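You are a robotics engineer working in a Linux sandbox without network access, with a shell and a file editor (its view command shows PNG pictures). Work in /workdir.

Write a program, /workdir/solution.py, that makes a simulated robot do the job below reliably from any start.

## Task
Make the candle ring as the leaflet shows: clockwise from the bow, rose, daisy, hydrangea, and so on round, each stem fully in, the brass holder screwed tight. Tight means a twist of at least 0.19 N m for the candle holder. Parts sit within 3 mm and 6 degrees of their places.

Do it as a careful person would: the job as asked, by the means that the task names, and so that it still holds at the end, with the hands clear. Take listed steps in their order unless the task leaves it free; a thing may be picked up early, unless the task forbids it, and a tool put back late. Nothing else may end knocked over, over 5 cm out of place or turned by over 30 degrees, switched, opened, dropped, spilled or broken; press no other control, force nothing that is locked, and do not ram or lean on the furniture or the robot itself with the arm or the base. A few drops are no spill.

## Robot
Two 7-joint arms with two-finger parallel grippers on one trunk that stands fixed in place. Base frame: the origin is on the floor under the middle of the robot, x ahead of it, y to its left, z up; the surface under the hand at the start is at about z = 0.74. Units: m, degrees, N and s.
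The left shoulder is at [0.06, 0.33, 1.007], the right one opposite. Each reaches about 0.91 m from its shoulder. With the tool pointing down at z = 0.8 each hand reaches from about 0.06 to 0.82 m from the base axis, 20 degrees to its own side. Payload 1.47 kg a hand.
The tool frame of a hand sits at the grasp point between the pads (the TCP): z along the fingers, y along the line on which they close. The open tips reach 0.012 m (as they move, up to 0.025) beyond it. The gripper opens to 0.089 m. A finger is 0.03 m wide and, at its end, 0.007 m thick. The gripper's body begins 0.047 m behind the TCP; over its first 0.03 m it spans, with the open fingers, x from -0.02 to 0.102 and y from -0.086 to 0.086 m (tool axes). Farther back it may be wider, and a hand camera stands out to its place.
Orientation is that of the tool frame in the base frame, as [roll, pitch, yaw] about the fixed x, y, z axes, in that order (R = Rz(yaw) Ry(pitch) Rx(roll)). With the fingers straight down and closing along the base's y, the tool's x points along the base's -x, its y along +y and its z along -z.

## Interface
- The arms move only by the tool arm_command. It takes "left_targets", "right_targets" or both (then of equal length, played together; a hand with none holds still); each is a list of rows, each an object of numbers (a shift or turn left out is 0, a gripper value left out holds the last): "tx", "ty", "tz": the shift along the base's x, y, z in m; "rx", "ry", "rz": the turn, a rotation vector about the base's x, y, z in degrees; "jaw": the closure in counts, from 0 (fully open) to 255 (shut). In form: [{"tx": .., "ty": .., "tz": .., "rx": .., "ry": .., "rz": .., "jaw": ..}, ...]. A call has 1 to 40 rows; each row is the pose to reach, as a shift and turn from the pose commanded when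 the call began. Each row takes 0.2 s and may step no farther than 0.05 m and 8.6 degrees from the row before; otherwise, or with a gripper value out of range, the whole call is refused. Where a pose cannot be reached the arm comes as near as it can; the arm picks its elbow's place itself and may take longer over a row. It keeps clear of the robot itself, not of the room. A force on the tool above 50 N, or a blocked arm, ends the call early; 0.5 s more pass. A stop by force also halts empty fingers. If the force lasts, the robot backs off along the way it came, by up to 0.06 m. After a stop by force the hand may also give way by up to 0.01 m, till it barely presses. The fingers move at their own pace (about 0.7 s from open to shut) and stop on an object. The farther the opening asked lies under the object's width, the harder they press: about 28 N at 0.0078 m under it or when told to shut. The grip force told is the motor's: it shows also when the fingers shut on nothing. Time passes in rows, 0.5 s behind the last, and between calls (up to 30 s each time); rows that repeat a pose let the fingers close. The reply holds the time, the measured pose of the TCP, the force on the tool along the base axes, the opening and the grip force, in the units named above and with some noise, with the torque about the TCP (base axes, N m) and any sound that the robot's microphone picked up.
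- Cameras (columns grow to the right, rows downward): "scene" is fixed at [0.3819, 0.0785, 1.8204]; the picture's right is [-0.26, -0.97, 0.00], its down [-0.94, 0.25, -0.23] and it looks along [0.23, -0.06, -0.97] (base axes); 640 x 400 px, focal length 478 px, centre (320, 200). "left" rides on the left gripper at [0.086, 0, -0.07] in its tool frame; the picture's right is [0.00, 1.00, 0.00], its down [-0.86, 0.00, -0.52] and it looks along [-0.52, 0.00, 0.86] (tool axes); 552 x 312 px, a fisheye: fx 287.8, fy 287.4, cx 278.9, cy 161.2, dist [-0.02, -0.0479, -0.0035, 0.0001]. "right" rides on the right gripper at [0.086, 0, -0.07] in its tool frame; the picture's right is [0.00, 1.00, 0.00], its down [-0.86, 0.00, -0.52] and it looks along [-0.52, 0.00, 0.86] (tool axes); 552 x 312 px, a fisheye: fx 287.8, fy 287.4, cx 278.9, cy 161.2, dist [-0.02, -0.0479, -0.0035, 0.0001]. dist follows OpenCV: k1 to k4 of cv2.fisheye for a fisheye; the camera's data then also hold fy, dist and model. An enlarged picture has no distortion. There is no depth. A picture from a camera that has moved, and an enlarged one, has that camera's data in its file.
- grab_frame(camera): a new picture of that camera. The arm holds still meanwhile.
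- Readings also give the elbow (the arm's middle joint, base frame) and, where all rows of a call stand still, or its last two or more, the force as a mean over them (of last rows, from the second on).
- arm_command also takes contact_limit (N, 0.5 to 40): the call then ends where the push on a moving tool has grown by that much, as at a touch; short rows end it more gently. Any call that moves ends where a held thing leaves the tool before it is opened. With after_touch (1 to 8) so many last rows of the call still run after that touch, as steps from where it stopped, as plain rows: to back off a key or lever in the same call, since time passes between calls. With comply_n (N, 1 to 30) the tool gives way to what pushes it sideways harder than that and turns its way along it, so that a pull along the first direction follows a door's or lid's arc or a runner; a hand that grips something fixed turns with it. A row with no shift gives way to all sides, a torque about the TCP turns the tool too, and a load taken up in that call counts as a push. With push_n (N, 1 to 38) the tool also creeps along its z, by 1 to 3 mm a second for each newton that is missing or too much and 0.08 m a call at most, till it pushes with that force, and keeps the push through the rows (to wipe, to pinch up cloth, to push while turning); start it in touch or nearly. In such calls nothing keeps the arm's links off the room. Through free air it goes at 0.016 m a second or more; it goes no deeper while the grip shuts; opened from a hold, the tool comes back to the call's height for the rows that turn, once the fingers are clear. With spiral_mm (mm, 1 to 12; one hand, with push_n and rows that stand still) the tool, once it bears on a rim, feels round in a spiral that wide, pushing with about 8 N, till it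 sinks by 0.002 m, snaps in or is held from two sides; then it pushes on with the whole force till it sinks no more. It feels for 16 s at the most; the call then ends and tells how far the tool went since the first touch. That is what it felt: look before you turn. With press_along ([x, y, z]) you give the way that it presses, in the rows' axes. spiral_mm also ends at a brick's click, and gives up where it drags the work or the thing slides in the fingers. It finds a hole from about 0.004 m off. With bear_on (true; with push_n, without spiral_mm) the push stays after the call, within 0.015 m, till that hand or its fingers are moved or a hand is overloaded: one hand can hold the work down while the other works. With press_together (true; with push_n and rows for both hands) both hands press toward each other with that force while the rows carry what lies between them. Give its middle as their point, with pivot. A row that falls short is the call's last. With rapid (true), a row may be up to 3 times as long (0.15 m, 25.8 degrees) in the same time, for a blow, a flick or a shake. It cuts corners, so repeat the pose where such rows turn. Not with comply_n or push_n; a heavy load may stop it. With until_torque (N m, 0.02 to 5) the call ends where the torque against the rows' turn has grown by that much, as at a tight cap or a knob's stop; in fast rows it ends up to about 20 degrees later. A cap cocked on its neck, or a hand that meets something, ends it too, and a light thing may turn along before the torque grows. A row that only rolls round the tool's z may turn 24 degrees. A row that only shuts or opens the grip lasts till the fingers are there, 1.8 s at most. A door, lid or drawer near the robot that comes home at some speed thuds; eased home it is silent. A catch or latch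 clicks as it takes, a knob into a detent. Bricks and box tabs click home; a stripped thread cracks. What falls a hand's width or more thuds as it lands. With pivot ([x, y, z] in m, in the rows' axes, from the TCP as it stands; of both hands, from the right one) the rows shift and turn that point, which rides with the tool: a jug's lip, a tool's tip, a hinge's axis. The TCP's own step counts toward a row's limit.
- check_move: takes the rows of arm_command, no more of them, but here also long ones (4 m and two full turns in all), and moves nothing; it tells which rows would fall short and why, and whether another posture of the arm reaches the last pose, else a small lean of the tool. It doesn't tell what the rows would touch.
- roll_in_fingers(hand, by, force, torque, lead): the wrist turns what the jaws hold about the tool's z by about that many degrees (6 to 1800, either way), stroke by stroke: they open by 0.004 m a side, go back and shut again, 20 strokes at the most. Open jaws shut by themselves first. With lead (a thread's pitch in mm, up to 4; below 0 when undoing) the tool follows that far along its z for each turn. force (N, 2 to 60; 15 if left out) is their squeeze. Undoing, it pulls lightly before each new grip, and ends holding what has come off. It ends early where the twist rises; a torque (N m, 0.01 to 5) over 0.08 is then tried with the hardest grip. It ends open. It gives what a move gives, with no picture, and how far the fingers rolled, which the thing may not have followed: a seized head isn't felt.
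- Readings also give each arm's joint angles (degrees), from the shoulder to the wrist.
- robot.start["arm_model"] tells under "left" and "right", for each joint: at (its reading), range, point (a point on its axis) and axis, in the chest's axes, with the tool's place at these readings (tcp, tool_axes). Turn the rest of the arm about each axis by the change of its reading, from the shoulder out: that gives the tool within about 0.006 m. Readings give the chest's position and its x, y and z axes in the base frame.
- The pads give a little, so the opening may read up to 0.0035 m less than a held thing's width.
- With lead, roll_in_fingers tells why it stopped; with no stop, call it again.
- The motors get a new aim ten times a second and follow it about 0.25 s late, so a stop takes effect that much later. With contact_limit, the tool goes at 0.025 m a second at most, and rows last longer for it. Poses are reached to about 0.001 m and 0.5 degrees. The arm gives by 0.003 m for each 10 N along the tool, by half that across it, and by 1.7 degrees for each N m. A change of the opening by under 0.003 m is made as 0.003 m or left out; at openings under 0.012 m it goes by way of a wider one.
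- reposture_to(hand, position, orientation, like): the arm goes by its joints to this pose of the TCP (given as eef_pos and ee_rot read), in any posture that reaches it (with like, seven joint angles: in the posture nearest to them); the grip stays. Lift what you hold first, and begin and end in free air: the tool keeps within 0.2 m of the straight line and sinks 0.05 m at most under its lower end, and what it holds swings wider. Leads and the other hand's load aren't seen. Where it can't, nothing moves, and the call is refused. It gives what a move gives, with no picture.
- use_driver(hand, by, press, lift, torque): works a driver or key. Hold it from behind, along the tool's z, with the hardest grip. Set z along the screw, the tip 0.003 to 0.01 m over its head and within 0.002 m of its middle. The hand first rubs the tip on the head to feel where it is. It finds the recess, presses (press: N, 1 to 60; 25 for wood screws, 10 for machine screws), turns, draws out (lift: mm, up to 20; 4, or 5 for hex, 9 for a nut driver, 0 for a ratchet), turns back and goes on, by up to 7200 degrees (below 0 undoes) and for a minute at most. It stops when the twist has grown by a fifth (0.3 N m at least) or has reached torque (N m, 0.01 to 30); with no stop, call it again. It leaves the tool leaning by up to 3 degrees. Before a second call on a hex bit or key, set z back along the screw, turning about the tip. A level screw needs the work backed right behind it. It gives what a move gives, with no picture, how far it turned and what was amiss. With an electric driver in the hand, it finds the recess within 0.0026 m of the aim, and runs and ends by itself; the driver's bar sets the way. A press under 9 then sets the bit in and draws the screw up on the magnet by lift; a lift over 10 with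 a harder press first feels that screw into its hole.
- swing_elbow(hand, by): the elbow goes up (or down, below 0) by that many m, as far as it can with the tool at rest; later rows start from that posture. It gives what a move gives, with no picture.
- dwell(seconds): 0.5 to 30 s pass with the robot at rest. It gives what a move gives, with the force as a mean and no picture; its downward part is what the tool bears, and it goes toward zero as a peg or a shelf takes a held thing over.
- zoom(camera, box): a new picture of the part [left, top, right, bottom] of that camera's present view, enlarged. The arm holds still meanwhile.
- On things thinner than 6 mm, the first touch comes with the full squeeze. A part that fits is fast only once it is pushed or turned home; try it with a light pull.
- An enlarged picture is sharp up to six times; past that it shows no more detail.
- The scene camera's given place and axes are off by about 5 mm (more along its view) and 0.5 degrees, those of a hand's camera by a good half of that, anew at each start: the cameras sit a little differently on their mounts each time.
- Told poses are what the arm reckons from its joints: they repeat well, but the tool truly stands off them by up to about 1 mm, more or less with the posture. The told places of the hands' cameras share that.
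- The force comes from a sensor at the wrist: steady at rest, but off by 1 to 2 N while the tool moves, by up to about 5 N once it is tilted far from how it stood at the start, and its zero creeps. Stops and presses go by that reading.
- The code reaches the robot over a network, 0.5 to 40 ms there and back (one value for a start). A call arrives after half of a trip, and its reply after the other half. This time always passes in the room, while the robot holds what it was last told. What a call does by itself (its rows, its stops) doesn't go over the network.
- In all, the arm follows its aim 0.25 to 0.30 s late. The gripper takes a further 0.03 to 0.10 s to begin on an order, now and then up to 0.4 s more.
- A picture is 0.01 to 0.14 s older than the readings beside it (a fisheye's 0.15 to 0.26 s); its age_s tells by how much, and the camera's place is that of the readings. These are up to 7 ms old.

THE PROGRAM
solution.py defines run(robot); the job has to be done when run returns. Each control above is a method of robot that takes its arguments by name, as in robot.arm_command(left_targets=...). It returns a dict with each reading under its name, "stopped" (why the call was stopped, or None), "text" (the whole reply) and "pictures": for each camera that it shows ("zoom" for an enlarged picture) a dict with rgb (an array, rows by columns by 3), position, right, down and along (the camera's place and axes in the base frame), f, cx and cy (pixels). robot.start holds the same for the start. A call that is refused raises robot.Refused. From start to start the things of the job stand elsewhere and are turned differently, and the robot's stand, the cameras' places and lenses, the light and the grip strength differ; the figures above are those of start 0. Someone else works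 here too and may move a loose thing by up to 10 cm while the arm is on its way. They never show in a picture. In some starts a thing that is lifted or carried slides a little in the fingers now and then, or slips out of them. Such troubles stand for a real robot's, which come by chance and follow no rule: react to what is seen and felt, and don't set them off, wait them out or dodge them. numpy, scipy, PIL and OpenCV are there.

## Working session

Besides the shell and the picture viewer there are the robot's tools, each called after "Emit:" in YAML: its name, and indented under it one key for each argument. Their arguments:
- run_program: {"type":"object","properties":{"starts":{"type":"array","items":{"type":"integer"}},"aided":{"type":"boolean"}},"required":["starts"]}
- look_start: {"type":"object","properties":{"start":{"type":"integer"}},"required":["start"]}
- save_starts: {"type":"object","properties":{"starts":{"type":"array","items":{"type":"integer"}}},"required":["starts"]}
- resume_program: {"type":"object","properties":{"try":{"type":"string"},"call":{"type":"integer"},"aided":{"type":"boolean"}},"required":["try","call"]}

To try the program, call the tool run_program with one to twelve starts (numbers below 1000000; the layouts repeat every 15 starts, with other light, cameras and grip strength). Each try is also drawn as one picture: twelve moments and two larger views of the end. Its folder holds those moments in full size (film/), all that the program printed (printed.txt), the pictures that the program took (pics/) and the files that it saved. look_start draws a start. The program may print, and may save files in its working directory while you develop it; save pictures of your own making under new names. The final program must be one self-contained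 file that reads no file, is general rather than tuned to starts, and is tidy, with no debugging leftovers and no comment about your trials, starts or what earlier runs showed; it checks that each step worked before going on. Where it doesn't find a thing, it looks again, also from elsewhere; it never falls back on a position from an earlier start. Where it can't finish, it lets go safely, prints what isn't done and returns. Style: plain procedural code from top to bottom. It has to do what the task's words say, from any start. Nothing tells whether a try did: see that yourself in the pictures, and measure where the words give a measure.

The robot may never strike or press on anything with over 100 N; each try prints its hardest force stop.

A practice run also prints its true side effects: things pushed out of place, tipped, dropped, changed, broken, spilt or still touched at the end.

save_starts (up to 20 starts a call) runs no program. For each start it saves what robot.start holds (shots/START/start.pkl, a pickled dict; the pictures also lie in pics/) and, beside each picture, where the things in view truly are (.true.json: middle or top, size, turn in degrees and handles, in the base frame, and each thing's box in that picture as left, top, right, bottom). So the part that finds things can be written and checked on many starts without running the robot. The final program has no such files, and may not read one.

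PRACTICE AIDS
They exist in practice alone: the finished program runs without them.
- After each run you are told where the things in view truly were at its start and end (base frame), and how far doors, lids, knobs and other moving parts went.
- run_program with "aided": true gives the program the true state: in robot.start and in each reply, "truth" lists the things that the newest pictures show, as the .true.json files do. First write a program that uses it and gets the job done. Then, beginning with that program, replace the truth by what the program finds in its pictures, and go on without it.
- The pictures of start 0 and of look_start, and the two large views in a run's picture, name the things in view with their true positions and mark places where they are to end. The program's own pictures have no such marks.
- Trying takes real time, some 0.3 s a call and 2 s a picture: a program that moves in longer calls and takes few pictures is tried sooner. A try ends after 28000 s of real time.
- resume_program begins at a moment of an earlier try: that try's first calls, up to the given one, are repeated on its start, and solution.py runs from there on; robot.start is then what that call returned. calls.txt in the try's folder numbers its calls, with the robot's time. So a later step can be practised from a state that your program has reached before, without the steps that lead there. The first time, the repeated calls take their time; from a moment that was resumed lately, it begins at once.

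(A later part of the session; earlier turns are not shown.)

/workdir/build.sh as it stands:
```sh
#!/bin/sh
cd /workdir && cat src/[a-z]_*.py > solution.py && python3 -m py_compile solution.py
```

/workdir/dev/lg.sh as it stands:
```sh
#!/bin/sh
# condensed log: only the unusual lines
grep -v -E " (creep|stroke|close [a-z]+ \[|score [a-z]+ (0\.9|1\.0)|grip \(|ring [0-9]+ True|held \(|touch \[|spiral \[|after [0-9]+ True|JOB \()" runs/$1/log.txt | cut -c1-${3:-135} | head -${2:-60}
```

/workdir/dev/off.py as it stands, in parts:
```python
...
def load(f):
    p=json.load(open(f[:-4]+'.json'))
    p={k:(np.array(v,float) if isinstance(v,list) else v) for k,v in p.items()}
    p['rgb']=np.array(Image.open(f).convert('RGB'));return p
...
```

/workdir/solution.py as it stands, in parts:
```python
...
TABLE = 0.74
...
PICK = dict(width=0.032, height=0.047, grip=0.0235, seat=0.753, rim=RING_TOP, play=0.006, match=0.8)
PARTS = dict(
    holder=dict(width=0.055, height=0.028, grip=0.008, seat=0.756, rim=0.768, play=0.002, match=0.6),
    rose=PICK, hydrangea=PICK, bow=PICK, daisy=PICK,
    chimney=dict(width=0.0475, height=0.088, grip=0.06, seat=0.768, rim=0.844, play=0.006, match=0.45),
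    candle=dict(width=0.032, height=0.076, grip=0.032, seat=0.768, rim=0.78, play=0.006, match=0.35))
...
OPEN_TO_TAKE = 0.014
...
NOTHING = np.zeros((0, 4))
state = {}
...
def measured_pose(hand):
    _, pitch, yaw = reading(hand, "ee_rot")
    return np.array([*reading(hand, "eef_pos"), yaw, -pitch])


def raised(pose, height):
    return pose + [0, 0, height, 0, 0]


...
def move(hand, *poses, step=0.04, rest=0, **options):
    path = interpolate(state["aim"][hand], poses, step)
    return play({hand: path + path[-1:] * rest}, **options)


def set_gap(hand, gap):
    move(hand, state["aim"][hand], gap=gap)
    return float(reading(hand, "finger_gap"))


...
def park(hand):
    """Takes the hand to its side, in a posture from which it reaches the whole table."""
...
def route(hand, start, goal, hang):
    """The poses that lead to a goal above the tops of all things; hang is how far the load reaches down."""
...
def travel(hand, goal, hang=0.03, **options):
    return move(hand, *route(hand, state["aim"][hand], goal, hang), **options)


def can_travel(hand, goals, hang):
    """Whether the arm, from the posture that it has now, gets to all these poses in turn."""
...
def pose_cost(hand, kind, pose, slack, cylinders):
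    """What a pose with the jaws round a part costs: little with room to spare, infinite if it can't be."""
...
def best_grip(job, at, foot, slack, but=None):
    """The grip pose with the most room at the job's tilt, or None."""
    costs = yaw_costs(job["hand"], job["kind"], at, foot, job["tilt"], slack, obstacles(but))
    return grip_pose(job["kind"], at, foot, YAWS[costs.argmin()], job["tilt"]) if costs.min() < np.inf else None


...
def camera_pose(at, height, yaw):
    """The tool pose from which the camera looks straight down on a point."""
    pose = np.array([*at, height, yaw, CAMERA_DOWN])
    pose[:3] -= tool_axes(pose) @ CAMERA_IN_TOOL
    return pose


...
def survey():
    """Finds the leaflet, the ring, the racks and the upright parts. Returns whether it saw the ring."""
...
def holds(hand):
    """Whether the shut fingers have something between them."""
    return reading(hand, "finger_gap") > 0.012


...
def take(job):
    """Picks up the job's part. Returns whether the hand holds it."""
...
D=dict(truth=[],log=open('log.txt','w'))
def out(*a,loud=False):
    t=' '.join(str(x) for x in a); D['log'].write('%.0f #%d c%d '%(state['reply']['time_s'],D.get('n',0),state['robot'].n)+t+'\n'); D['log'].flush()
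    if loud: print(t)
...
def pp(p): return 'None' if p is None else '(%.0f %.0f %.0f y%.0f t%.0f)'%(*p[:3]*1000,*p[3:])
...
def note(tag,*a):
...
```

Emit:
run_program:
  starts: [42,32]
  aided: true

```text
start 42: the program ran to its end; ended at 756 s after 482 calls; force stops 0; side effects: none; picture: runs/023_start42/film.png
truly, at the start (base frame, m): moss ring base middle [0.683, 0.028, 0.756], turned -2.0 degrees; daisy pick middle [0.793, 0.204, 0.763], turned 16.0 degrees; rose pick middle [0.419, 0.237, 0.763], turned 34.0 degrees; hydrangea pick middle [0.658, 0.444, 0.763], turned -176.0 degrees; bow pick middle [0.568, 0.213, 0.763], turned 90.0 degrees; rose pick middle [0.564, 0.329, 0.763], turned 36.0 degrees; daisy pick middle [0.509, 0.132, 0.763], turned 9.0 degrees; hydrangea pick middle [0.784, 0.414, 0.763], turned -30.0 degrees; rose pick middle [0.536, -0.249, 0.763], turned 95.0 degrees; hydrangea pick middle [0.507, -0.025, 0.763], turned -85.0 degrees; daisy pick middle [0.793, -0.219, 0.763], turned -21.0 degrees; daisy pick middle [0.794, -0.122, 0.763], turned 1.0 degrees; hydrangea pick middle [0.723, -0.214, 0.764], turned -90.0 degrees; rose pick middle [0.591, -0.254, 0.763], turned -101.0 degrees; battery candle middle [0.78, 0.311, 0.778], turned -98.0 degrees; candle chimney middle [0.679, -0.396, 0.784], turned 105.0 degrees
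truly, at the end (base frame, m): moss ring base middle [0.683, 0.028, 0.756], turned -2.0 degrees; daisy pick middle [0.745, 0.091, 0.776], turned 4.0 degrees; rose pick middle [0.708, 0.113, 0.776], turned 26.0 degrees; hydrangea pick middle [0.609, -0.019, 0.776], turned 109.0 degrees; bow pick middle [0.596, 0.021, 0.776], turned 135.0 degrees; rose pick middle [0.771, 0.014, 0.776], turned 14.0 degrees; daisy pick middle [0.628, 0.097, 0.776], turned 80.0 degrees; hydrangea pick middle [0.767, 0.056, 0.776], turned -103.0 degrees; rose pick middle [0.603, 0.063, 0.776], turned 148.0 degrees; hydrangea pick middle [0.666, 0.115, 0.776], turned -36.0 degrees; daisy pick middle [0.639, -0.048, 0.776], turned -22.0 degrees; daisy pick middle [0.754, -0.025, 0.776], turned 44.0 degrees; hydrangea pick middle [0.721, -0.052, 0.776], turned -80.0 degrees; rose pick middle [0.68, -0.06, 0.776], turned -81.0 degrees; battery candle middle [0.684, 0.028, 0.806], turned -122.0 degrees; candle chimney middle [0.683, 0.028, 0.812], turned 137.0 degrees
The candle ring is made.
cpu 56 fitted 16

start 32: the program ran to its end; ended at 665 s after 402 calls; force stops 0; side effects: none; picture: runs/023_start32/film.png
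truly, at the start (base frame, m): moss ring base middle [0.672, 0.107, 0.756], turned -93.0 degrees; daisy pick middle [0.822, 0.382, 0.763], turned 90.0 degrees; rose pick middle [0.55, 0.339, 0.763], turned 63.0 degrees; hydrangea pick middle [0.576, 0.27, 0.763], turned 81.0 degrees; bow pick middle [0.481, 0.194, 0.763], turned -109.0 degrees; rose pick middle [0.534, 0.506, 0.763], turned -125.0 degrees; daisy pick middle [0.421, 0.225, 0.763], turned 17.0 degrees; hydrangea pick middle [0.606, 0.456, 0.763], turned 66.0 degrees; rose pick middle [0.834, -0.152, 0.763], turned -40.0 degrees; hydrangea pick middle [0.509, 0.088, 0.763], turned 60.0 degrees; daisy pick middle [0.43, -0.023, 0.763], turned -126.0 degrees; daisy pick middle [0.577, -0.06, 0.763], turned 112.0 degrees; hydrangea pick middle [0.511, -0.114, 0.763], turned 67.0 degrees; rose pick middle [0.785, -0.282, 0.763], turned -47.0 degrees; battery candle middle [0.801, 0.48, 0.778], turned 134.0 degrees; candle chimney middle [0.603, -0.237, 0.784], turned 90.0 degrees
truly, at the end (base frame, m): moss ring base middle [0.672, 0.108, 0.756], turned -93.0 degrees; daisy pick middle [0.734, 0.046, 0.776], turned -168.0 degrees; rose pick middle [0.596, 0.153, 0.776], turned -26.0 degrees; hydrangea pick middle [0.759, 0.124, 0.776], turned -3.0 degrees; bow pick middle [0.584, 0.113, 0.776], turned -115.0 degrees; rose pick middle [0.708, 0.188, 0.776], turned -153.0 degrees; daisy pick middle [0.618, 0.038, 0.776], turned 6.0 degrees; hydrangea pick middle [0.591, 0.071, 0.776], turned -12.0 degrees; rose pick middle [0.755, 0.081, 0.776], turned -20.0 degrees; hydrangea pick middle [0.667, 0.196, 0.776], turned 96.0 degrees; daisy pick middle [0.741, 0.163, 0.776], turned -113.0 degrees;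 daisy pick middle [0.627, 0.184, 0.776], turned 178.0 degrees; hydrangea pick middle [0.698, 0.024, 0.776], turned 56.0 degrees; rose pick middle [0.656, 0.021, 0.776], turned -22.0 degrees; battery candle middle [0.672, 0.108, 0.806], turned 107.0 degrees; candle chimney middle [0.671, 0.108, 0.812], turned 113.0 degrees
The candle ring is made.
cpu 35 fitted 16
```

```bash
cd /workdir && dev/lg.sh 023_start42 | grep -v -E "False|c1 SHORT"; dev/lg.sh 023_start32 | grep -v -E "False|c1 SHORT"; ls runs/023_start32 runs/023_start32/film | head -40
```

```text
60 #15 c37 survey 16 ho ro ro ro ro hy hy hy hy bo da da da da ch ca [684.0 28.0] 12
258 #23 c147 SOUND thud
260 #24 c148   score bow -8.760354e-18
274 #32 c162 survey 15 ro ro ro ro hy hy hy hy bo da da da da ch ca [683.7 28.6] 11
291 #35 c171   FIT bow [520.7 214.8 741.2] lean 61 head 164 q 0.82 [-1.0 1.4 0.7] tilt 64 z 0.752
297 #35 c175   PLAN ('left', '(494 222 771 y-16 t-15)', 'up -76 sk 0.00 c 0', 'lay', '(482 461 772 y18 t-10)')
307 #36 c178   fallen hover 0.81
326 #39 c191   FIT bow [512.0 471.2 741.8] lean 60 head -159 q 0.81 [-1.1 -0.1 1.4] tilt 64 z 0.752
330 #39 c195   PLAN ('left', '(473 456 768 y21 t60)', 'up -0 sk 0.00 c 2', 'stand', '(670 255 791 y-6 t-0)')
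338 #40 c199   fallen hover 0.82
346 #41 c203   hole [-0.9 -0.5]
371 #41 c209   RESCUED bow [667.0 254.5]
727 #99 c466   score chimney 0.7422299
750 #103 c480   missing []
59 #15 c37 survey 16 ho ro ro ro ro hy hy hy hy bo da da da da ch ca [673.6 107.9] 13
629 #80 c384   score chimney 0.76440525
660 #84 c400   missing []
runs/023_start32:
calls.txt
film
film.png
log.txt
pics
printed.txt
rec.pkl
solution.py

runs/023_start32/film:
00_0s.png
01_30s.png
02_52s.png
03_91s.png
04_122s.png
05_162s.png
06_208s.png
07_265s.png
08_330s.png
09_457s.png
10_566s.png
11_665s.png
```

```bash
cd /workdir && cat > dev/drop2.py <<'E'

_fasten=fasten_holder
def fasten_holder():
    rng=np.random.default_rng(int(abs(state['robot'].start['left_eef_pos'][0])*1e4)); cnt={}
    for thing in sorted(state['things'],key=lambda t:t['at'][1]):
        k=thing['kind']
        if cnt.get(k,0)>=1 or (PARTS[k] is PICK and k!='bow' and rng.random()<0.4): continue
        hand='left' if thing['at'][1]>0 else 'right'
        job=dict(kind=k,thing=thing,hand=hand,tilt=0)
        if best_grip(job,thing['at'],TABLE,OPEN_TO_TAKE,thing) is None:
            job['tilt']=22
            if best_grip(job,thing['at'],TABLE,OPEN_TO_TAKE,thing) is None: continue
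        if not take(job): continue
        cnt[k]=cnt.get(k,0)+1
        p=raised(state['aim'][hand],0.03 if k in('candle','chimney') else rng.uniform(0.02,0.08)); move(hand,p)
        p=p+[0,0,0,0,50 if job['tilt']==0 else 40]; move(hand,p,rest=1); set_gap(hand,0.075); move(hand,raised(p,0.05),rest=4); state['load']=None
    survey(); note('survey'); out('DROPPED',[(t['name'][:8],t['tilt']) for t in D['truth'] if t['tilt']>5])
    return _fasten()
E
cat > dev/slip2.py <<'E'

_carry=carry; _lap=look_at_place
def _slip(hand,p):
    if 'rng' not in D: D['rng']=np.random.default_rng(int(abs(state['robot'].start['left_eef_pos'][0])*1e4)+SEED); D['slips']=0
    if state['load'] and holds(hand) and D['slips']<4 and D['rng'].random()<p*(1 if PARTS[state['load'][1]] is PICK else 2.5):
        D['slips']+=1; out('INJECT slip',state['load'][1],pp(measured_pose(hand))); set_gap(hand,PARTS[state['load'][1]]['width']+0.006); move(hand,state['aim'][hand],rest=3); set_gap(hand,0)
def look_at_place(hand,*a,**k):
    if state['load'] and 'rng' in D and D['rng'].random()<0.5:
        move(hand,raised(state['aim'][hand],0.07)); _slip(hand,0.2)
    r=_lap(hand,*a,**k); _slip(hand,0.07); return r
def carry(hand,kind,above):
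    r=_carry(hand,kind,above); _slip(hand,0.06); return r and holds(hand)
SEED=0
E
./build.sh; cat dev/drop2.py >> solution.py
```

```text
(no output)
```

Emit:
run_program:
  starts: [50,51,52,53]
  aided: true

```text
start 50: the program ran to its end; ended at 1980 s after 1269 calls; force stops 0; side effects: none; picture: runs/024_start50/film.png
truly, at the start (base frame, m): moss ring base middle [0.693, 0.077, 0.756], turned -93.0 degrees; daisy pick middle [0.617, 0.34, 0.763], turned 90.0 degrees; rose pick middle [0.44, 0.249, 0.763], turned -22.0 degrees; hydrangea pick middle [0.52, 0.179, 0.763], turned -90.0 degrees; bow pick middle [0.549, 0.356, 0.763], turned 91.0 degrees; rose pick middle [0.669, 0.5, 0.763], turned -66.0 degrees; daisy pick middle [0.815, 0.345, 0.763], turned 150.0 degrees; hydrangea pick middle [0.732, 0.305, 0.764], turned -92.0 degrees; rose pick middle [0.411, -0.046, 0.763], turned -135.0 degrees; hydrangea pick middle [0.496, -0.038, 0.763], turned 6.0 degrees; daisy pick middle [0.581, -0.345, 0.763], turned 37.0 degrees; daisy pick middle [0.533, -0.101, 0.763], turned -78.0 degrees; hydrangea pick middle [0.603, -0.124, 0.763], turned 10.0 degrees; rose pick middle [0.535, -0.229, 0.763], turned 107.0 degrees; battery candle middle [0.576, 0.282, 0.778], turned 54.0 degrees; candle chimney middle [0.454, -0.177, 0.784], turned 19.0 degrees
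truly, at the end (base frame, m): moss ring base middle [0.692, 0.077, 0.756], turned -93.0 degrees; daisy pick middle [0.646, 0.152, 0.776], turned 104.0 degrees; rose pick middle [0.616, 0.122, 0.776], turned -102.0 degrees; hydrangea pick middle [0.613, 0.04, 0.776], turned -139.0 degrees; bow pick middle [0.605, 0.081, 0.776], turned 22.0 degrees; rose pick middle [0.727, 0.158, 0.776], turned -95.0 degrees; daisy pick middle [0.761, 0.133, 0.776], turned 120.0 degrees; hydrangea pick middle [0.686, 0.165, 0.776], turned -91.0 degrees; rose pick middle [0.776, 0.052, 0.776], turned -110.0 degrees; hydrangea pick middle [0.779, 0.094, 0.776], turned -24.0 degrees; daisy pick middle [0.756, 0.016, 0.776], turned 85.0 degrees; daisy pick middle [0.639, 0.007, 0.776], turned -110.0 degrees; hydrangea pick middle [0.719, -0.007, 0.776], turned 95.0 degrees; rose pick middle [0.678, -0.009, 0.776], turned 160.0 degrees; battery candle middle [0.693, 0.077, 0.806], turned 24.0 degrees; candle chimney middle [0.693, 0.077, 0.812], turned -109.0 degrees
The candle ring is made.
cpu 209 fitted 16

start 51: the program ran to its end; ended at 3782 s after 2491 calls; force stops 0; side effects: none; picture: runs/024_start51/film.png
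truly, at the start (base frame, m): moss ring base middle [0.666, 0.021, 0.756], turned -84.0 degrees; daisy pick middle [0.609, 0.367, 0.763], turned -178.0 degrees; rose pick middle [0.481, 0.107, 0.763], turned -102.0 degrees; hydrangea pick middle [0.556, 0.366, 0.763], turned 92.0 degrees; bow pick middle [0.842, 0.368, 0.763], turned 49.0 degrees; rose pick middle [0.595, 0.293, 0.763], turned 56.0 degrees; daisy pick middle [0.54, 0.223, 0.763], turned -77.0 degrees; hydrangea pick middle [0.495, 0.392, 0.763], turned 30.0 degrees; rose pick middle [0.428, -0.052, 0.763], turned 44.0 degrees; hydrangea pick middle [0.546, -0.23, 0.763], turned 85.0 degrees; daisy pick middle [0.491, 0.049, 0.763], turned 156.0 degrees; daisy pick middle [0.778, -0.368, 0.763], turned 143.0 degrees; hydrangea pick middle [0.438, -0.263, 0.763], turned -89.0 degrees; rose pick middle [0.485, -0.172, 0.763], turned -56.0 degrees; battery candle middle [0.604, 0.214, 0.778], turned -123.0 degrees; candle chimney middle [0.583, -0.311, 0.784], turned -111.0 degrees
truly, at the end (base frame, m): moss ring base middle [0.665, 0.021, 0.756], turned -84.0 degrees; daisy pick middle [0.609, 0.367, 0.763], turned -178.0 degrees; rose pick middle [0.687, 0.106, 0.776], turned -91.0 degrees; hydrangea pick middle [0.556, 0.366, 0.763], turned 92.0 degrees; bow pick middle [0.578, 0.012, 0.776], turned -15.0 degrees; rose pick middle [0.583, 0.054, 0.776], turned -23.0 degrees; daisy pick middle [0.54, 0.223, 0.763], turned -77.0 degrees; hydrangea pick middle [0.495, 0.392, 0.763], turned 30.0 degrees; rose pick middle [0.663, -0.067, 0.776], turned 34.0 degrees; hydrangea pick middle [0.559, -0.229, 0.756], turned 103.0 degrees; daisy pick middle [0.57, -0.361, 0.756], turned -96.0 degrees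; daisy pick middle [0.778, -0.368, 0.763], turned 143.0 degrees; hydrangea pick middle [0.438, -0.263, 0.763], turned -89.0 degrees; rose pick middle [0.751, 0.008, 0.776], turned -28.0 degrees; battery candle middle [0.57, 0.191, 0.756], turned -69.0 degrees; candle chimney middle [0.46, -0.46, 0.784], turned -108.0 degrees
Not done: not every daisy is in its place, so the later steps are left out.
cpu 623 fitted 6

start 52: the program ran to its end; ended at 5082 s after 3164 calls; force stops 0; side effects: none; picture: runs/024_start52/film.png
truly, at the start (base frame, m): moss ring base middle [0.682, -0.075, 0.756], turned -91.0 degrees; daisy pick middle [0.655, 0.284, 0.764], turned -90.0 degrees; rose pick middle [0.774, 0.116, 0.763], turned 168.0 degrees; hydrangea pick middle [0.607, 0.395, 0.763], turned -179.0 degrees; bow pick middle [0.693, 0.348, 0.763], turned -87.0 degrees; rose pick middle [0.562, 0.129, 0.763], turned -3.0 degrees; daisy pick middle [0.441, -0.039, 0.763], turned -115.0 degrees; hydrangea pick middle [0.851, 0.195, 0.763], turned 58.0 degrees; rose pick middle [0.493, -0.261, 0.763], turned -112.0 degrees; hydrangea pick middle [0.694, -0.313, 0.764], turned -86.0 degrees; daisy pick middle [0.405, -0.311, 0.763], turned 28.0 degrees; daisy pick middle [0.462, -0.145, 0.763], turned 45.0 degrees; hydrangea pick middle [0.829, -0.353, 0.763], turned -90.0 degrees; rose pick middle [0.53, -0.364, 0.763], turned 36.0 degrees; battery candle middle [0.577, 0.222, 0.778], turned 52.0 degrees; candle chimney middle [0.606, -0.347, 0.784], turned 150.0 degrees
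truly, at the end (base frame, m): moss ring base middle [0.68, -0.076, 0.756], turned -91.0 degrees; daisy pick middle [0.655, 0.285, 0.764], turned -90.0 degrees; rose pick middle [0.713, 0.006, 0.776], turned 163.0 degrees; hydrangea pick middle [0.607, 0.395, 0.763], turned -179.0 degrees; bow pick middle [0.592, -0.074, 0.776], turned 130.0 degrees; rose pick middle [0.604, -0.033, 0.776], turned -71.0 degrees; daisy pick middle [0.441, -0.039, 0.763], turned -115.0 degrees; hydrangea pick middle [0.851, 0.195, 0.763], turned 58.0 degrees; rose pick middle [0.667, -0.163, 0.776], turned -104.0 degrees; hydrangea pick middle [0.698, -0.307, 0.764], turned -91.0 degrees; daisy pick middle [0.487, 0.259, 0.756], turned -96.0 degrees; daisy pick middle [0.462, -0.145, 0.763], turned 45.0 degrees; hydrangea pick middle [0.467, -0.463, 0.756], turned -119.0 degrees; rose pick middle [0.765, -0.098, 0.776], turned 62.0 degrees; battery candle middle [0.4, 0.117, 0.778], turned 29.0 degrees; candle chimney middle [0.58, -0.28, 0.784], turned -156.0 degrees
Not done: not every daisy is in its place, so the later steps are left out.
cpu 898 fitted 6

start 53: the program ran to its end; ended at 5196 s after 3756 calls; force stops 0; side effects: ring chimney on the floor; picture: runs/024_start53/film.png
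truly, at the start (base frame, m): moss ring base middle [0.66, -0.08, 0.756], turned -90.0 degrees; daisy pick middle [0.545, 0.264, 0.763], turned 12.0 degrees; rose pick middle [0.849, 0.173, 0.763], turned 66.0 degrees; hydrangea pick middle [0.5, 0.073, 0.763], turned 172.0 degrees; bow pick middle [0.65, 0.091, 0.764], turned -96.0 degrees; rose pick middle [0.444, 0.096, 0.763], turned 39.0 degrees; daisy pick middle [0.453, -0.032, 0.763], turned -176.0 degrees; hydrangea pick middle [0.845, 0.293, 0.763], turned 150.0 degrees; rose pick middle [0.493, -0.297, 0.763], turned -57.0 degrees; hydrangea pick middle [0.535, -0.444, 0.763], turned 149.0 degrees; daisy pick middle [0.803, -0.297, 0.763], turned 158.0 degrees; daisy pick middle [0.801, -0.429, 0.763], turned 58.0 degrees; hydrangea pick middle [0.501, -0.23, 0.763], turned 153.0 degrees; rose pick middle [0.506, -0.377, 0.763], turned 76.0 degrees; battery candle middle [0.449, -0.164, 0.778], turned 142.0 degrees; candle chimney middle [0.577, -0.245, 0.784], turned -86.0 degrees
truly, at the end (base frame, m): moss ring base middle [0.655, -0.079, 0.756], turned -88.0 degrees; daisy pick middle [0.603, -0.008, 0.776], turned 121.0 degrees; rose pick middle [0.683, 0.004, 0.776], turned 47.0 degrees; hydrangea pick middle [0.641, 0.008, 0.776], turned -153.0 degrees; bow pick middle [0.584, -0.088, 0.78], turned -104.0 degrees; rose pick middle [0.576, -0.041, 0.776], turned -11.0 degrees; daisy pick middle [0.608, -0.152, 0.776], turned 149.0 degrees; hydrangea pick middle [0.74, -0.055, 0.776], turned 78.0 degrees; rose pick middle [0.647, -0.166, 0.776], turned 155.0 degrees; hydrangea pick middle [0.689, -0.159, 0.776], turned -179.0 degrees; daisy pick middle [0.719, -0.018, 0.776], turned 129.0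 degrees; daisy pick middle [0.723, -0.135, 0.776], turned 119.0 degrees; hydrangea pick middle [0.578, -0.123, 0.776], turned 134.0 degrees; rose pick middle [0.741, -0.097, 0.776], turned 101.0 degrees; battery candle middle [0.418, -0.128, 0.756], turned -72.0 degrees; candle holder middle [0.655, -0.079, 0.766], turned 120.0 degrees
Not done: not every candle is in its place, so the later steps are left out.
cpu 741 fitted 14
```

```bash
cd /workdir && sed -i 's/ (creep|/ (creep|ring [0-9]+ False|after [0-9]+ False|c1 SHORT|fallen hover 0.[5-9]|hole \\[|/' dev/lg.sh && cat > dev/lg2.sh <<'E'
#!/bin/sh
dev/lg.sh $1 5000 400 | sed -n '/DROPPED/,$p' | sed -E "s/^[0-9]+ //; s/   */ /g; s/'//g; s/hydrangea/hy/g; s/ z 0\.[0-9]+//" | awk '!(/FIT/ && /lean [0-5] / && /tilt 0/)' | cut -c1-125 | sed -n "$2"
E
chmod +x dev/lg2.sh; dev/lg2.sh 024_start50 1,70p
```

```text
#37 c134 DROPPED [(daisy pi, 180), (bow pick, 90), (hydrange, 180), (rose pic, 90), (battery , 90), (candle c, 90)]
#45 c242 stranger {kind: candle, at: array([0.53742595, 0.29571625])}
#46 c244 score bow 0.48355544
#54 c258 survey 12 ro ro ro ro hy hy hy bo da da da ch [691.8 76.0] 13
#57 c267 FIT bow [576.7 376.8 754.9] lean 86 head -140 q 0.80 [-1.1 -1.4 0.6] tilt 90
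#57 c271 PLAN (left, (547 352 771 y40 t15), up -71 sk 0.00 c 3, lay, (521 460 771 y18 t-5))
#61 c287 FIT bow [551.8 471.7 741.3] lean 60 head -168 q 0.82 [-1.0 -0.7 1.1] tilt 64
#61 c291 PLAN (left, (511 463 768 y12 t60), up 0 sk 0.00 c 2, stand, (738 417 791 y6 t0))
#63 c306 RESCUED bow [736.2 417.0]
#66 c313 RESCUED daisy [814.9 344.8]
#69 c322 RESCUED daisy [580.3 -345.6]
#72 c329 RESCUED daisy [532.4 -102.3]
#75 c338 FIT daisy [602.4 342.5 783.4] lean 178 head -26 q 0.95 [0.1 0.1 -3.1] tilt 180
#75 c342 PLAN (left, (592 341 768 y6 t60), up -122 sk 0.02 c 7, lay, (546 339 774 y-6 t-30))
#79 c359 FIT daisy [563.0 337.6 755.1] lean 88 head 175 q 0.74 [-1.4 -0.3 0.1] tilt 90
#79 c363 PLAN (left, (524 341 771 y-5 t15), up -73 sk 0.00 c 1, lay, (522 461 772 y18 t-10))
#83 c379 FIT daisy [549.4 469.3 741.8] lean 62 head -163 q 0.74 [-1.5 -0.8 0.8] tilt 65
#83 c383 PLAN (left, (509 457 768 y17 t60), up -2 sk 0.00 c 7, stand, (678 251 791 y-6 t-2))
#84 c386 fallen hover 0.36
#85 c396 RESCUED daisy [670.5 253.4]
#88 c403 RESCUED hy [730.1 303.4]
#91 c410 RESCUED hy [520.4 178.4]
#94 c419 RESCUED hy [495.2 -39.3]
#97 c426 FIT hy [581.5 -139.3 783.6] lean 178 head 34 q 0.86 [0.1 -0.9 -2.9] tilt 180
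#97 c430 PLAN (right, (590 -146 770 y138 t55), up -125 sk 0.03 c 23, lay, (526 -461 774 y-6 t-30))
#101 c448 FIT hy [544.8 -464.8 753.0] lean 86 head 173 q 0.81 [-1.4 -0.8 -1.5] tilt 90
#101 c452 PLAN (right, (506 -460 771 y-7 t15), up -71 sk 0.00 c 2, lay, (701 -460 771 y-6 t-5))
#105 c468 FIT hy [732.3 -464.5 740.2] lean 59 head 174 q 0.80 [-0.7 -0.5 0.4] tilt 64
#105 c472 PLAN (right, (691 -460 768 y-6 t60), up 1 sk 0.00 c 10, stand, (670 -109 791 y18 t1))
#107 c487 RESCUED hy [666.2 -108.7]
#110 c496 FIT candle [599.9 279.2 755.5] lean 90 head 178 q 0.57 [-0.1 -0.8 -0.5] tilt 90
#110 c500 PLAN (left, (559 280 771 y-2 t-15), up -105 sk 0.00 c 1, lay, (523 461 773 y18 t-15))
#111 c503 fallen hover -0.55
#114 c510 FIT candle [599.7 279.1 755.5] lean 90 head 178 q 0.56 [-0.3 -0.9 -0.5] tilt 90
#114 c514 PLAN (left, (559 280 771 y-2 t-15), up -105 sk 0.00 c 1, lay, (523 461 773 y18 t-15))
#115 c517 fallen hover -0.43
#118 c524 FIT candle [599.5 279.1 755.5] lean 90 head 178 q 0.55 [-0.5 -0.9 -0.5] tilt 90
#118 c528 PLAN (left, (559 280 771 y-2 t-15), up -105 sk 0.00 c 1, lay, (523 461 773 y18 t-15))
#119 c533 fallen hover -0.53
#122 c540 FIT candle [599.9 279.2 755.5] lean 90 head 179 q 0.56 [-0.1 -0.9 -0.5] tilt 90
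#122 c544 PLAN (left, (559 280 771 y-1 t-15), up -105 sk 0.00 c 1, lay, (523 461 773 y18 t-15))
#123 c547 fallen hover -0.66
#126 c554 FIT candle [600.0 279.3 755.5] lean 90 head 179 q 0.56 [-0.0 -0.8 -0.5] tilt 90
#126 c558 PLAN (left, (559 280 771 y-1 t-15), up -105 sk 0.00 c 1, lay, (523 461 773 y18 t-15))
#127 c561 fallen hover -0.62
#130 c568 FIT candle [599.8 279.0 755.5] lean 90 head 178 q 0.56 [-0.2 -0.9 -0.5] tilt 90
#130 c572 PLAN (left, (559 280 771 y-2 t-15), up -105 sk 0.00 c 1, lay, (523 461 773 y18 t-15))
#131 c575 fallen hover -0.48
#131 c575 RESCUED candle None
#134 c582 FIT candle [827.9 20.6 755.5] lean 90 head -108 q -0.26 [254.0 -296.5 -0.5] tilt 90
#135 c584 RESCUED candle None
#138 c591 FIT candle [819.1 164.3 755.5] lean 90 head 88 q -0.93 [258.3 -78.7 -0.5] tilt 90
#139 c593 RESCUED candle None
#142 c602 FIT candle [694.6 -593.4 740.0] lean 0 head 0 q -1.00 [132.6 -874.4 22.0] tilt 90
#143 c604 RESCUED candle None
#146 c611 FIT candle [461.8 -592.4 740.0] lean 0 head 0 q -1.00 [-100.2 -873.4 22.0] tilt 90
#147 c613 RESCUED candle None
#150 c622 FIT candle [766.6 211.1 755.5] lean 90 head -21 q -0.79 [240.0 -83.6 -0.5] tilt 90
#151 c624 RESCUED candle None
#165 c680 score rose 0.6445787
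#173 c694 survey 11 ro ro hy hy hy hy da da da da ch [692.1 75.9] 11
#176 c703 RESCUED rose [411.3 -47.5]
#179 c710 FIT rose [566.8 -226.7 756.3] lean 96 head -178 q 0.82 [-2.6 -0.5 -2.1] tilt 90
#179 c714 PLAN (right, (525 -228 772 y2 t30), up -66 sk 0.00 c 2, lay, (680 -460 770 y-6 t0))
#183 c730 FIT rose [704.0 -466.1 756.8] lean 96 head 172 q 0.82 [-3.1 -0.9 -1.6] tilt 90
#183 c734 PLAN (right, (663 -460 772 y-8 t30), up -66 sk 0.00 c 2, lay, (680 -460 770 y-6 t0))
#187 c750 FIT rose [708.6 -464.0 747.6] lean 78 head 172 q 0.83 [-3.1 0.1 -1.5] tilt 73
#187 c754 PLAN (right, (663 -458 768 y-8 t60), up -18 sk 0.00 c 34, stand, (673 -226 790 y-30 t-18))
#189 c762 SHORT {right: ((672 -227 820 y-30 t-18), (646 -212 899 y-30 t13))}
#190 c765 SHORT {right: ((673 -228 820 y-30 t-18), (646 -213 898 y-30 t13))}
```

```bash
cd /workdir; dev/lg2.sh 024_start50 '71,$p' | grep -v "RESCUED [a-z]* \[" | head -32; echo; dev/lg2.sh 024_start51 '1,$p' | grep -v "RESCUED" | grep -v "q -" | cut -c1-110| head -48
```

```text
#193 c776 FIT rose [705.3 -463.7 755.4] lean 93 head 173 q 0.83 [-1.9 -0.7 -2.0] tilt 90
#193 c780 PLAN (right, (664 -458 772 y-7 t30), up -63 sk 0.00 c 2, lay, (680 -460 770 y-6 t0))
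#197 c796 FIT rose [703.8 -463.8 754.9] lean 89 head 173 q 0.83 [-2.5 -1.0 -0.6] tilt 90
#197 c800 PLAN (right, (665 -459 771 y-7 t15), up -74 sk 0.00 c 2, lay, (682 -460 772 y-6 t-10))
#201 c818 FIT rose [710.9 -464.4 742.5] lean 67 head 174 q 0.84 [-3.6 -0.1 -0.3] tilt 65
#201 c822 PLAN (right, (667 -460 768 y-6 t60), up -7 sk 0.00 c 16, stand, (671 -220 791 y6 t-7))
#206 c844 FIT candle [600.0 279.4 755.5] lean 90 head 179 q 0.56 [0.1 -0.8 -0.5] tilt 90
#206 c848 PLAN (left, (545 281 768 y-1 t60), up -30 sk 0.00 c 11, stand, (472 464 796 y18 t-30))
#253 c1042 score candle 0.55
#256 c1056 close chimney None err n/a
#264 c1070 survey 1 ch [691.6 75.3] 14
#267 c1079 FIT chimney [379.6 -150.6 763.7] lean 90 head 8 q 0.98 [-0.8 -0.7 -0.3] tilt 90
#267 c1083 PLAN (right, (454 -141 775 y8 t-15), up 75 sk 0.00 c 17, lay, (498 -202 771 y-126 t-15))
#271 c1101 FIT chimney [491.8 -216.4 763.7] lean 90 head 53 q 0.98 [-0.9 -1.1 -0.3] tilt 90
#271 c1105 PLAN (left, (539 -153 773 y-127 t40), up -50 sk 0.00 c 9, lay, (513 458 773 y18 t40))
#275 c1122 FIT chimney [504.2 455.9 763.7] lean 90 head 18 q 0.98 [-0.1 -0.1 -0.3] tilt 90
#275 c1126 PLAN (left, (575 480 775 y18 t-15), up 75 sk 0.00 c 17, lay, (518 458 771 y-126 t-15))
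#279 c1144 FIT chimney [510.7 447.6 763.7] lean 90 head 54 q 0.98 [0.4 0.4 -0.3] tilt 90
#279 c1148 PLAN (left, (554 509 775 y54 t-15), up 75 sk 0.00 c 18, lay, (518 458 771 y-126 t-15))
#280 c1151 fallen hover 1.00
#283 c1166 FIT chimney [507.8 449.3 763.7] lean 90 head 54 q 0.97 [0.3 0.1 -0.3] tilt 90
#283 c1170 PLAN (left, (551 510 775 y54 t-15), up 75 sk 0.00 c 18, lay, (518 458 771 y-126 t-15))
#287 c1188 FIT chimney [559.2 520.3 763.7] lean 90 head -126 q 0.98 [0.5 -0.4 -0.3] tilt 90
#287 c1192 PLAN (left, (511 454 770 y54 t60), up -30 sk 0.00 c 20, stand, (526 462 823 y18 t-30))
#288 c1202 RESCUED chimney None
#291 c1211 RESCUED chimney None
#294 c1218 FIT chimney [277.9 -504.1 740.0] lean 0 head 0 q 0.98 n/a
#295 c1221 close chimney None err n/a
#303 c1235 survey 1 ch [691.9 75.2] 14
#306 c1244 FIT chimney [521.4 460.1 740.0] lean 0 head 0 q 0.94 n/a
#308 c1249 score chimney 0.7518015
#313 c1267 missing []

#36 c127 DROPPED [(bow pick, 90), (hydrange, 90), (daisy pi, 143), (rose pic, 90), (battery , 90), (candle c, 
#45 c239 score bow 0.65293443
#53 c253 survey 12 ro ro ro ro hy hy hy hy bo da da da [665.7 21.4] 13
#56 c262 FIT bow [877.4 374.1 756.3] lean 87 head -171 q 0.80 [0.2 1.3 1.5] tilt 90
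#56 c266 PLAN (left, (836 367 772 y9 t30), up -57 sk 0.00 c 8, lay, (379 61 771 y-54 t5))
#60 c283 FIT bow [398.0 35.0 740.5] lean 62 head 129 q 0.83 [1.0 1.1 -0.4] tilt 65
#60 c287 PLAN (left, (372 67 770 y-51 t50), up -12 sk 0.00 c 7, stand, (677 255 791 y-6 t-12))
#74 c336 FIT daisy [497.5 45.8 782.0] lean 143 head 143 q 0.91 [0.1 0.3 -1.8] tilt 143
#74 c340 PLAN (right, (480 62 771 y90 t-15), up 141 sk 0.48 c 57, lay, (546 -391 772 y-126 t55))
#75 c345 fallen hover 0.33
#78 c359 FIT daisy [534.8 -372.8 754.7] lean 91 head -102 q 0.76 [-1.1 -2.8 -1.6] tilt 90
#78 c363 PLAN (right, (528 -404 771 y78 t-15), up -106 sk 0.00 c 5, lay, (546 -401 774 y-6 t-30))
#82 c379 FIT daisy [570.5 -404.4 755.0] lean 91 head 173 q 0.74 [-1.9 -0.7 -1.5] tilt 90
#82 c383 PLAN (right, (539 -401 771 y-7 t-15), up -106 sk 0.00 c 1, lay, (546 -401 774 y-6 t-30))
#86 c399 FIT daisy [569.3 -404.5 755.1] lean 89 head 174 q 0.76 [-2.1 -1.1 -0.4] tilt 90
#86 c403 PLAN (right, (537 -401 771 y-6 t-15), up -104 sk 0.00 c 1, lay, (546 -401 774 y-6 t-30))
#90 c419 FIT daisy [569.9 -404.5 754.8] lean 88 head 176 q 0.74 [-2.5 -0.8 -0.4] tilt 90
#90 c423 PLAN (right, (538 -402 771 y-4 t-15), up -103 sk 0.00 c 1, lay, (546 -401 774 y-6 t-30))
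#94 c439 FIT daisy [570.0 -404.8 755.2] lean 89 head 174 q 0.76 [-2.3 -1.3 -0.3] tilt 90
#94 c443 PLAN (right, (538 -401 771 y-6 t-15), up -104 sk 0.00 c 1, lay, (546 -401 774 y-6 t-30))
#101 c468 FIT daisy [857.1 71.4 779.6] lean 21 head 120 q 0.91 [312.9 -144.5 38.6] tilt 0
#101 c470 PLAN None
#104 c477 FIT daisy [879.7 214.9 762.5] lean 13 head -162 q 0.96 [265.5 -153.8 22.3] tilt 0
#104 c479 PLAN None
#107 c486 FIT candle [607.7 205.3 755.5] lean 90 head -159 q 0.56 [2.3 0.5 -0.5] tilt 90
#107 c488 PLAN None
#130 c542 FIT chimney [599.9 -281.2 763.7] lean 90 head -148 q 0.97 [-1.4 -1.6 0.7] tilt 90
#130 c546 PLAN (right, (531 -325 770 y32 t60), up -30 sk 0.00 c 30, stand, (466 -462 823 y-18 t-30))
#140 c593 score rose 0.6339672
#148 c607 survey 12 ro ro ro ro hy hy hy hy da da da ch [665.6 21.7] 13
#160 c639 FIT rose [518.6 -163.9 754.9] lean 92 head -163 q 0.84 [-2.8 -1.9 -1.7] tilt 90
#160 c643 PLAN (right, (485 -174 768 y17 t0), up -92 sk 0.00 c 0, lay, (606 -381 774 y-6 t-30))
#164 c659 FIT rose [631.4 -384.4 747.4] lean 75 head 175 q 0.82 [-3.3 -1.3 -0.7] tilt 73
#164 c663 PLAN (right, (586 -380 768 y-5 t60), up -15 sk 0.00 c 25, stand, (677 -273 790 y-18 t-15))
#166 c671 SHORT {right: ((675 -275 820 y-18 t-15), (652 -267 898 y-18 t9))}
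#167 c674 SHORT {right: ((675 -274 820 y-18 t-15), (651 -267 898 y-18 t9))}
#170 c685 FIT rose [627.7 -385.6 755.8] lean 89 head 175 q 0.80 [-3.7 -1.6 0.4] tilt 90
#170 c689 PLAN (right, (596 -383 771 y-5 t-15), up -104 sk 0.00 c 0, lay, (606 -381 774 y-6 t-30))
#174 c705 FIT rose [635.3 -385.4 746.6] lean 75 head -180 q 0.84 [-3.5 -1.5 -1.4] tilt 72
#174 c709 PLAN (right, (590 -386 768 y0 t60), up -15 sk 0.00 c 23, stand, (676 -265 791 y30 t-15))
#188 c754 FIT daisy [568.7 -406.4 756.2] lean 91 head 169 q 0.72 [-2.3 -0.9 -0.3] tilt 90
#188 c758 PLAN (right, (537 -400 771 y-11 t-15), up -106 sk 0.00 c 0, lay, (606 -381 774 y-6 t-30))
#192 c774 FIT daisy [629.6 -384.1 755.5] lean 88 head 174 q 0.74 [-2.7 -0.6 0.2] tilt 90
#192 c778 PLAN (right, (598 -381 771 y-6 t-15), up -103 sk 0.00 c 0, lay, (606 -381 774 y-6 t-30))
#196 c796 FIT daisy [630.3 -384.1 756.7] lean 91 head 173 q 0.73 [-2.1 -1.4 0.3] tilt 90
#196 c800 PLAN (right, (598 -380 771 y-7 t-15), up -106 sk 0.00 c 0, lay, (606 -381 774 y-6 t-30))
#200 c816 FIT daisy [630.8 -383.9 755.3] lean 88 head 176 q 0.73 [-2.7 -1.1 0.1] tilt 90
#200 c820 PLAN (right, (599 -381 771 y-4 t-15), up -103 sk 0.00 c 0, lay, (606 -381 774 y-6 t-30))
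```

```bash
cd /workdir && dev/lg2.sh 024_start52 '1,$p' | grep -v "RESCUED" | grep -v "q -" | grep -v "FIT.*lean [12][0-9] "| cut -c1-105| sed -n '1,30p'; echo; dev/lg2.sh 024_start53 '1,$p' | grep -E "DROPPED|SOUND|STOP|chimney|missed|candle" | grep -v "RESCUED" | grep -v "q -" | cut -c1-105| head -14; python3 - <<'E'
import pickle
s=pickle.load(open('/workdir/shots/0/start.pkl','rb'))
m=s['arm_model']['right']
for j in (m['joints'] if 'joints' in m else m): print(j)
E
```

```text
#37 c133 DROPPED [(bow pick, 180), (rose pic, 90), (daisy pi, 180), (hydrange, 180), (battery , 90), (can
#44 c238 JOB None
#52 c252 survey 13 ro ro ro ro hy hy hy bo da da da ch ca [682.8 -76.2] 12
#55 c263 PLAN None
#58 c270 FIT bow [673.3 349.6 784.4] lean 177 head 39 q 0.93 [1.2 1.3 -2.1] tilt 180
#58 c274 PLAN (left, (678 358 772 y-114 t40), up -137 sk 0.02 c 64, lay, (486 259 774 y-6 t-30))
#62 c291 FIT bow [511.4 252.5 755.2] lean 88 head 174 q 0.80 [0.1 -0.2 -0.0] tilt 90
#62 c295 PLAN (left, (479 256 771 y-6 t-15), up -103 sk 0.00 c 1, lay, (486 259 774 y-6 t-30))
#66 c311 FIT bow [510.7 256.2 754.9] lean 89 head 175 q 0.81 [0.3 0.2 -0.6] tilt 90
#66 c315 PLAN (left, (479 259 771 y-5 t-15), up -104 sk 0.00 c 1, lay, (486 259 774 y-6 t-30))
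#70 c333 FIT bow [510.6 257.5 755.7] lean 89 head 175 q 0.79 [0.2 0.7 0.3] tilt 90
#70 c337 PLAN (left, (479 261 771 y-5 t-15), up -104 sk 0.00 c 1, lay, (486 259 774 y-6 t-30))
#74 c353 FIT bow [510.4 255.6 754.8] lean 88 head 176 q 0.81 [-0.1 0.0 -0.4] tilt 90
#74 c357 PLAN (left, (478 258 771 y-4 t-15), up -103 sk 0.00 c 1, lay, (486 259 774 y-6 t-30))
#78 c373 FIT bow [510.9 256.6 755.5] lean 90 head 175 q 0.79 [0.5 0.6 -0.6] tilt 90
#78 c377 PLAN (left, (479 259 771 y-5 t-15), up -105 sk 0.00 c 1, lay, (486 259 774 y-6 t-30))
#91 c416 FIT daisy [382.8 -315.5 784.2] lean 180 head 62 q 0.96 [-0.1 -1.4 -2.3] tilt 180
#91 c420 PLAN (right, (378 -325 768 y62 t60), up -120 sk 0.00 c 7, lay, (466 -463 774 y-30 t-30))
#95 c437 FIT daisy [478.7 -472.0 754.1] lean 88 head 148 q 0.74 [-2.2 0.4 0.1] tilt 90
#95 c441 PLAN (right, (451 -455 771 y-32 t-15), up -103 sk 0.00 c 4, lay, (466 -463 774 y-30 t-30))
#99 c457 FIT daisy [487.5 -474.2 755.5] lean 89 head 149 q 0.73 [-2.7 -0.2 0.0] tilt 90
#99 c461 PLAN (right, (460 -458 771 y-31 t-15), up -104 sk 0.00 c 4, lay, (466 -463 774 y-30 t-30))
#100 c467 STOP arm_command stopped in row 8 (right hand): the held thing left the tool; the commanded pos
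#100 c467 SOUND thud
#106 c487 PLAN None
#109 c494 FIT daisy [864.7 104.4 795.8] lean 38 head -138 q 0.80 [199.0 -189.4 50.3] tilt 0
#109 c496 PLAN None
#112 c503 FIT daisy [834.9 4.1 764.7] lean 77 head -81 q 0.77 [183.4 -302.5 6.1] tilt 0
#112 c505 PLAN None
#118 c519 FIT hy [696.6 -313.5 738.2] lean 6 head -157 q 0.93 [0.4 -1.4 -2.4] tilt 0

#37 c136 DROPPED [(daisy pi, 180), (bow pick, 93), (rose pic, 180), (hydrange, 180), (battery , 90), (can
#121 c549 missed stopped in row 2 (right hand): the force on the tool changed by as much as was asked; th
#149 c658 FIT candle [470.4 -157.2 755.5] lean 90 head -166 q 0.57 [-0.5 -0.5 -0.5] tilt 90
#153 c672 FIT candle [470.4 -156.4 755.5] lean 90 head -165 q 0.58 [-0.4 -0.1 -0.5] tilt 90
#157 c686 FIT candle [470.5 -156.0 755.5] lean 90 head -165 q 0.56 [-0.2 0.0 -0.5] tilt 90
#161 c700 FIT candle [470.1 -157.3 755.5] lean 90 head -166 q 0.57 [-0.8 -0.5 -0.5] tilt 90
#165 c714 FIT candle [470.2 -157.1 755.5] lean 90 head -166 q 0.56 [-0.6 -0.4 -0.5] tilt 90
#169 c728 FIT candle [470.5 -156.7 755.5] lean 90 head -166 q 0.55 [-0.3 -0.2 -0.5] tilt 90
#177 c755 FIT candle [784.5 -330.1 755.5] lean 90 head -71 q 0.17 [363.0 -200.0 -0.5] tilt 90
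#256 c1050 FIT candle [470.1 -156.8 755.5] lean 90 head -166 q 0.57 [-0.7 -0.2 -0.5] tilt 90
#260 c1065 FIT candle [470.1 -157.1 755.5] lean 90 head -166 q 0.59 [-0.7 -0.3 -0.5] tilt 90
#264 c1079 FIT candle [469.9 -156.1 755.5] lean 90 head -165 q 0.56 [-0.8 0.1 -0.5] tilt 90
#268 c1093 FIT candle [470.3 -157.1 755.5] lean 90 head -166 q 0.58 [-0.6 -0.4 -0.5] tilt 90
#272 c1107 FIT candle [470.5 -157.1 755.5] lean 90 head -166 q 0.58 [-0.3 -0.4 -0.5] tilt 90
at
range
point
axis
slides
tcp
tool_axes
```

```bash
cd /workdir && python3 - <<'E'
import pickle, numpy as np
s=pickle.load(open('/workdir/shots/0/start.pkl','rb'))
m=s['arm_model']['right']
for i in range(7): print(m['at'][i],m['range'][i],m['point'][i],m['axis'][i])
print(m['tcp'],m['tool_axes'])
E
cat dev/kin.py | head -40; grep -E "chimney" runs/024_start53/log.txt | head -5 | cut -c1-150; grep -E "SOUND|STOP" runs/024_start53/log.txt | head -5| cut -c1-150
```

```text
-64.85 [-175.0, 175.0] [0.06, -0.33, 0.0] [0.0, 0.0, 1.0]
31.48 [-116.0, 118.0] [0.06, -0.33, 0.0] [0.9052, 0.4251, 0.0]
92.43 [-175.0, 175.0] [0.125, -0.4685, 0.2499] [0.2219, -0.4726, 0.8528]
107.23 [-3.0, 181.0] [0.1717, -0.4445, 0.251] [-0.4005, 0.7533, 0.5217]
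-32.42 [-175.0, 175.0] [0.4768, -0.2714, 0.2354] [0.7834, 0.5768, -0.2314]
76.65 [-95.0, 178.0] [0.4768, -0.2714, 0.2354] [-0.5929, 0.8053, 0.0001]
-143.65 [-175.0, 175.0] [0.538, -0.2264, 0.1384] [-0.0004, -0.0002, -1.0]
[0.5379, -0.2264, -0.0114] [[-1.0, -0.0003, 0.0004], [-0.0003, 1.0, -0.0002], [-0.0004, -0.0002, -1.0]]
import numpy as np, pickle
from scipy.spatial.transform import Rotation as Rot
from scipy.optimize import least_squares
def fk(m,q):
    R=np.eye(3);t=np.zeros(3);pts=[]
    for a,p,ax,qq in zip(m['at'],m['point'],m['axis'],q):
        p=np.array(p);ax=np.array(ax)/np.linalg.norm(ax)
        pts.append(R@p+t+[0,0,1.007])
        Rj=Rot.from_rotvec(ax*(qq-a),degrees=True).as_matrix()
        t=R@(p-Rj@p)+t;R=R@Rj
    return R@np.array(m['tcp'])+t+[0,0,1.007],R@np.array(m['tool_axes']).T,np.array(pts)
def ik(m,p,R,q0,w=1e-4):
    def f(q):
        a,B,_=fk(m,q)
        return np.r_[(a-p)*10,Rot.from_matrix(B@R.T).as_rotvec(),w*(q-q0)]
    r=least_squares(f,np.array(q0,float),bounds=np.array(m['range']).T)
    return r.x,np.linalg.norm(r.fun[:6])
104 #20 c65   close chimney [-4.1 0.3] err [-0.8 0.1] tilt 0 z 0.784
106 #21 c67   score chimney 0.7756423
2262 #395 c1516   FIT chimney [624.4 -310.4 763.7] lean 90 head -155 q 0.98 [-0.4 -1.0 -0.3] tilt 90 z 0.764
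2292 #399 c1536   FIT chimney [487.3 -290.8 763.7] lean 90 head 17 q 0.99 [0.3 -1.9 -0.3] tilt 90 z 0.764
2328 #403 c1560   FIT chimney [428.4 -232.1 763.7] lean 90 head 54 q 0.98 [0.4 -0.5 -0.3] tilt 90 z 0.764
2354 #404 c1575 SOUND thud, thud
2978 #528 c1997 STOP arm_command stopped in row 11 (left hand): the held thing left the tool; the commanded pose is now the measured one
```

```bash
cd /workdir && ./build.sh && cat >> solution.py <<'E'

def build():
    h='right'; park('left'); park(h); park(h)
    def show(t):
        r=state['reply']; print(t,pp(measured_pose(h)),r[h+'_joint angles'],[l[:230] for l in r['text'].split('\n') if 'short' in l])
    goal=np.array([.672,-.227,.82,-30,-18.])
    print(can_travel(h,[goal],.05))
    travel(h,camera_pose((.673,-.226),1.0,-30),0.05); show('look')
    print(can_travel(h,[goal],.05),[pp(p) for p in route(h,state['aim'][h],goal,.0535)])
    print(travel(h,goal,0.0535,step=.03)); show('goal')
    print(move(h,goal)); show('goal')
    park(h)
    for x,y in((.5,-.3),(.6,-.25),(.68,-.23),(.75,-.3)):
        print(x,y,[(t,''.join('+' if can_travel(h,[np.array([x,y,.79,yaw,t])],.05) else '-' for yaw in range(-120,121,30)),''.join('+' if pose_cost(h,'rose',np.array([x,y,.8,yaw,t]),.01,NOTHING)<np.inf else '-' for yaw in range(-120,121,30))) for t in (-30,-15,62)])
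E
```

```text
(no output)
```

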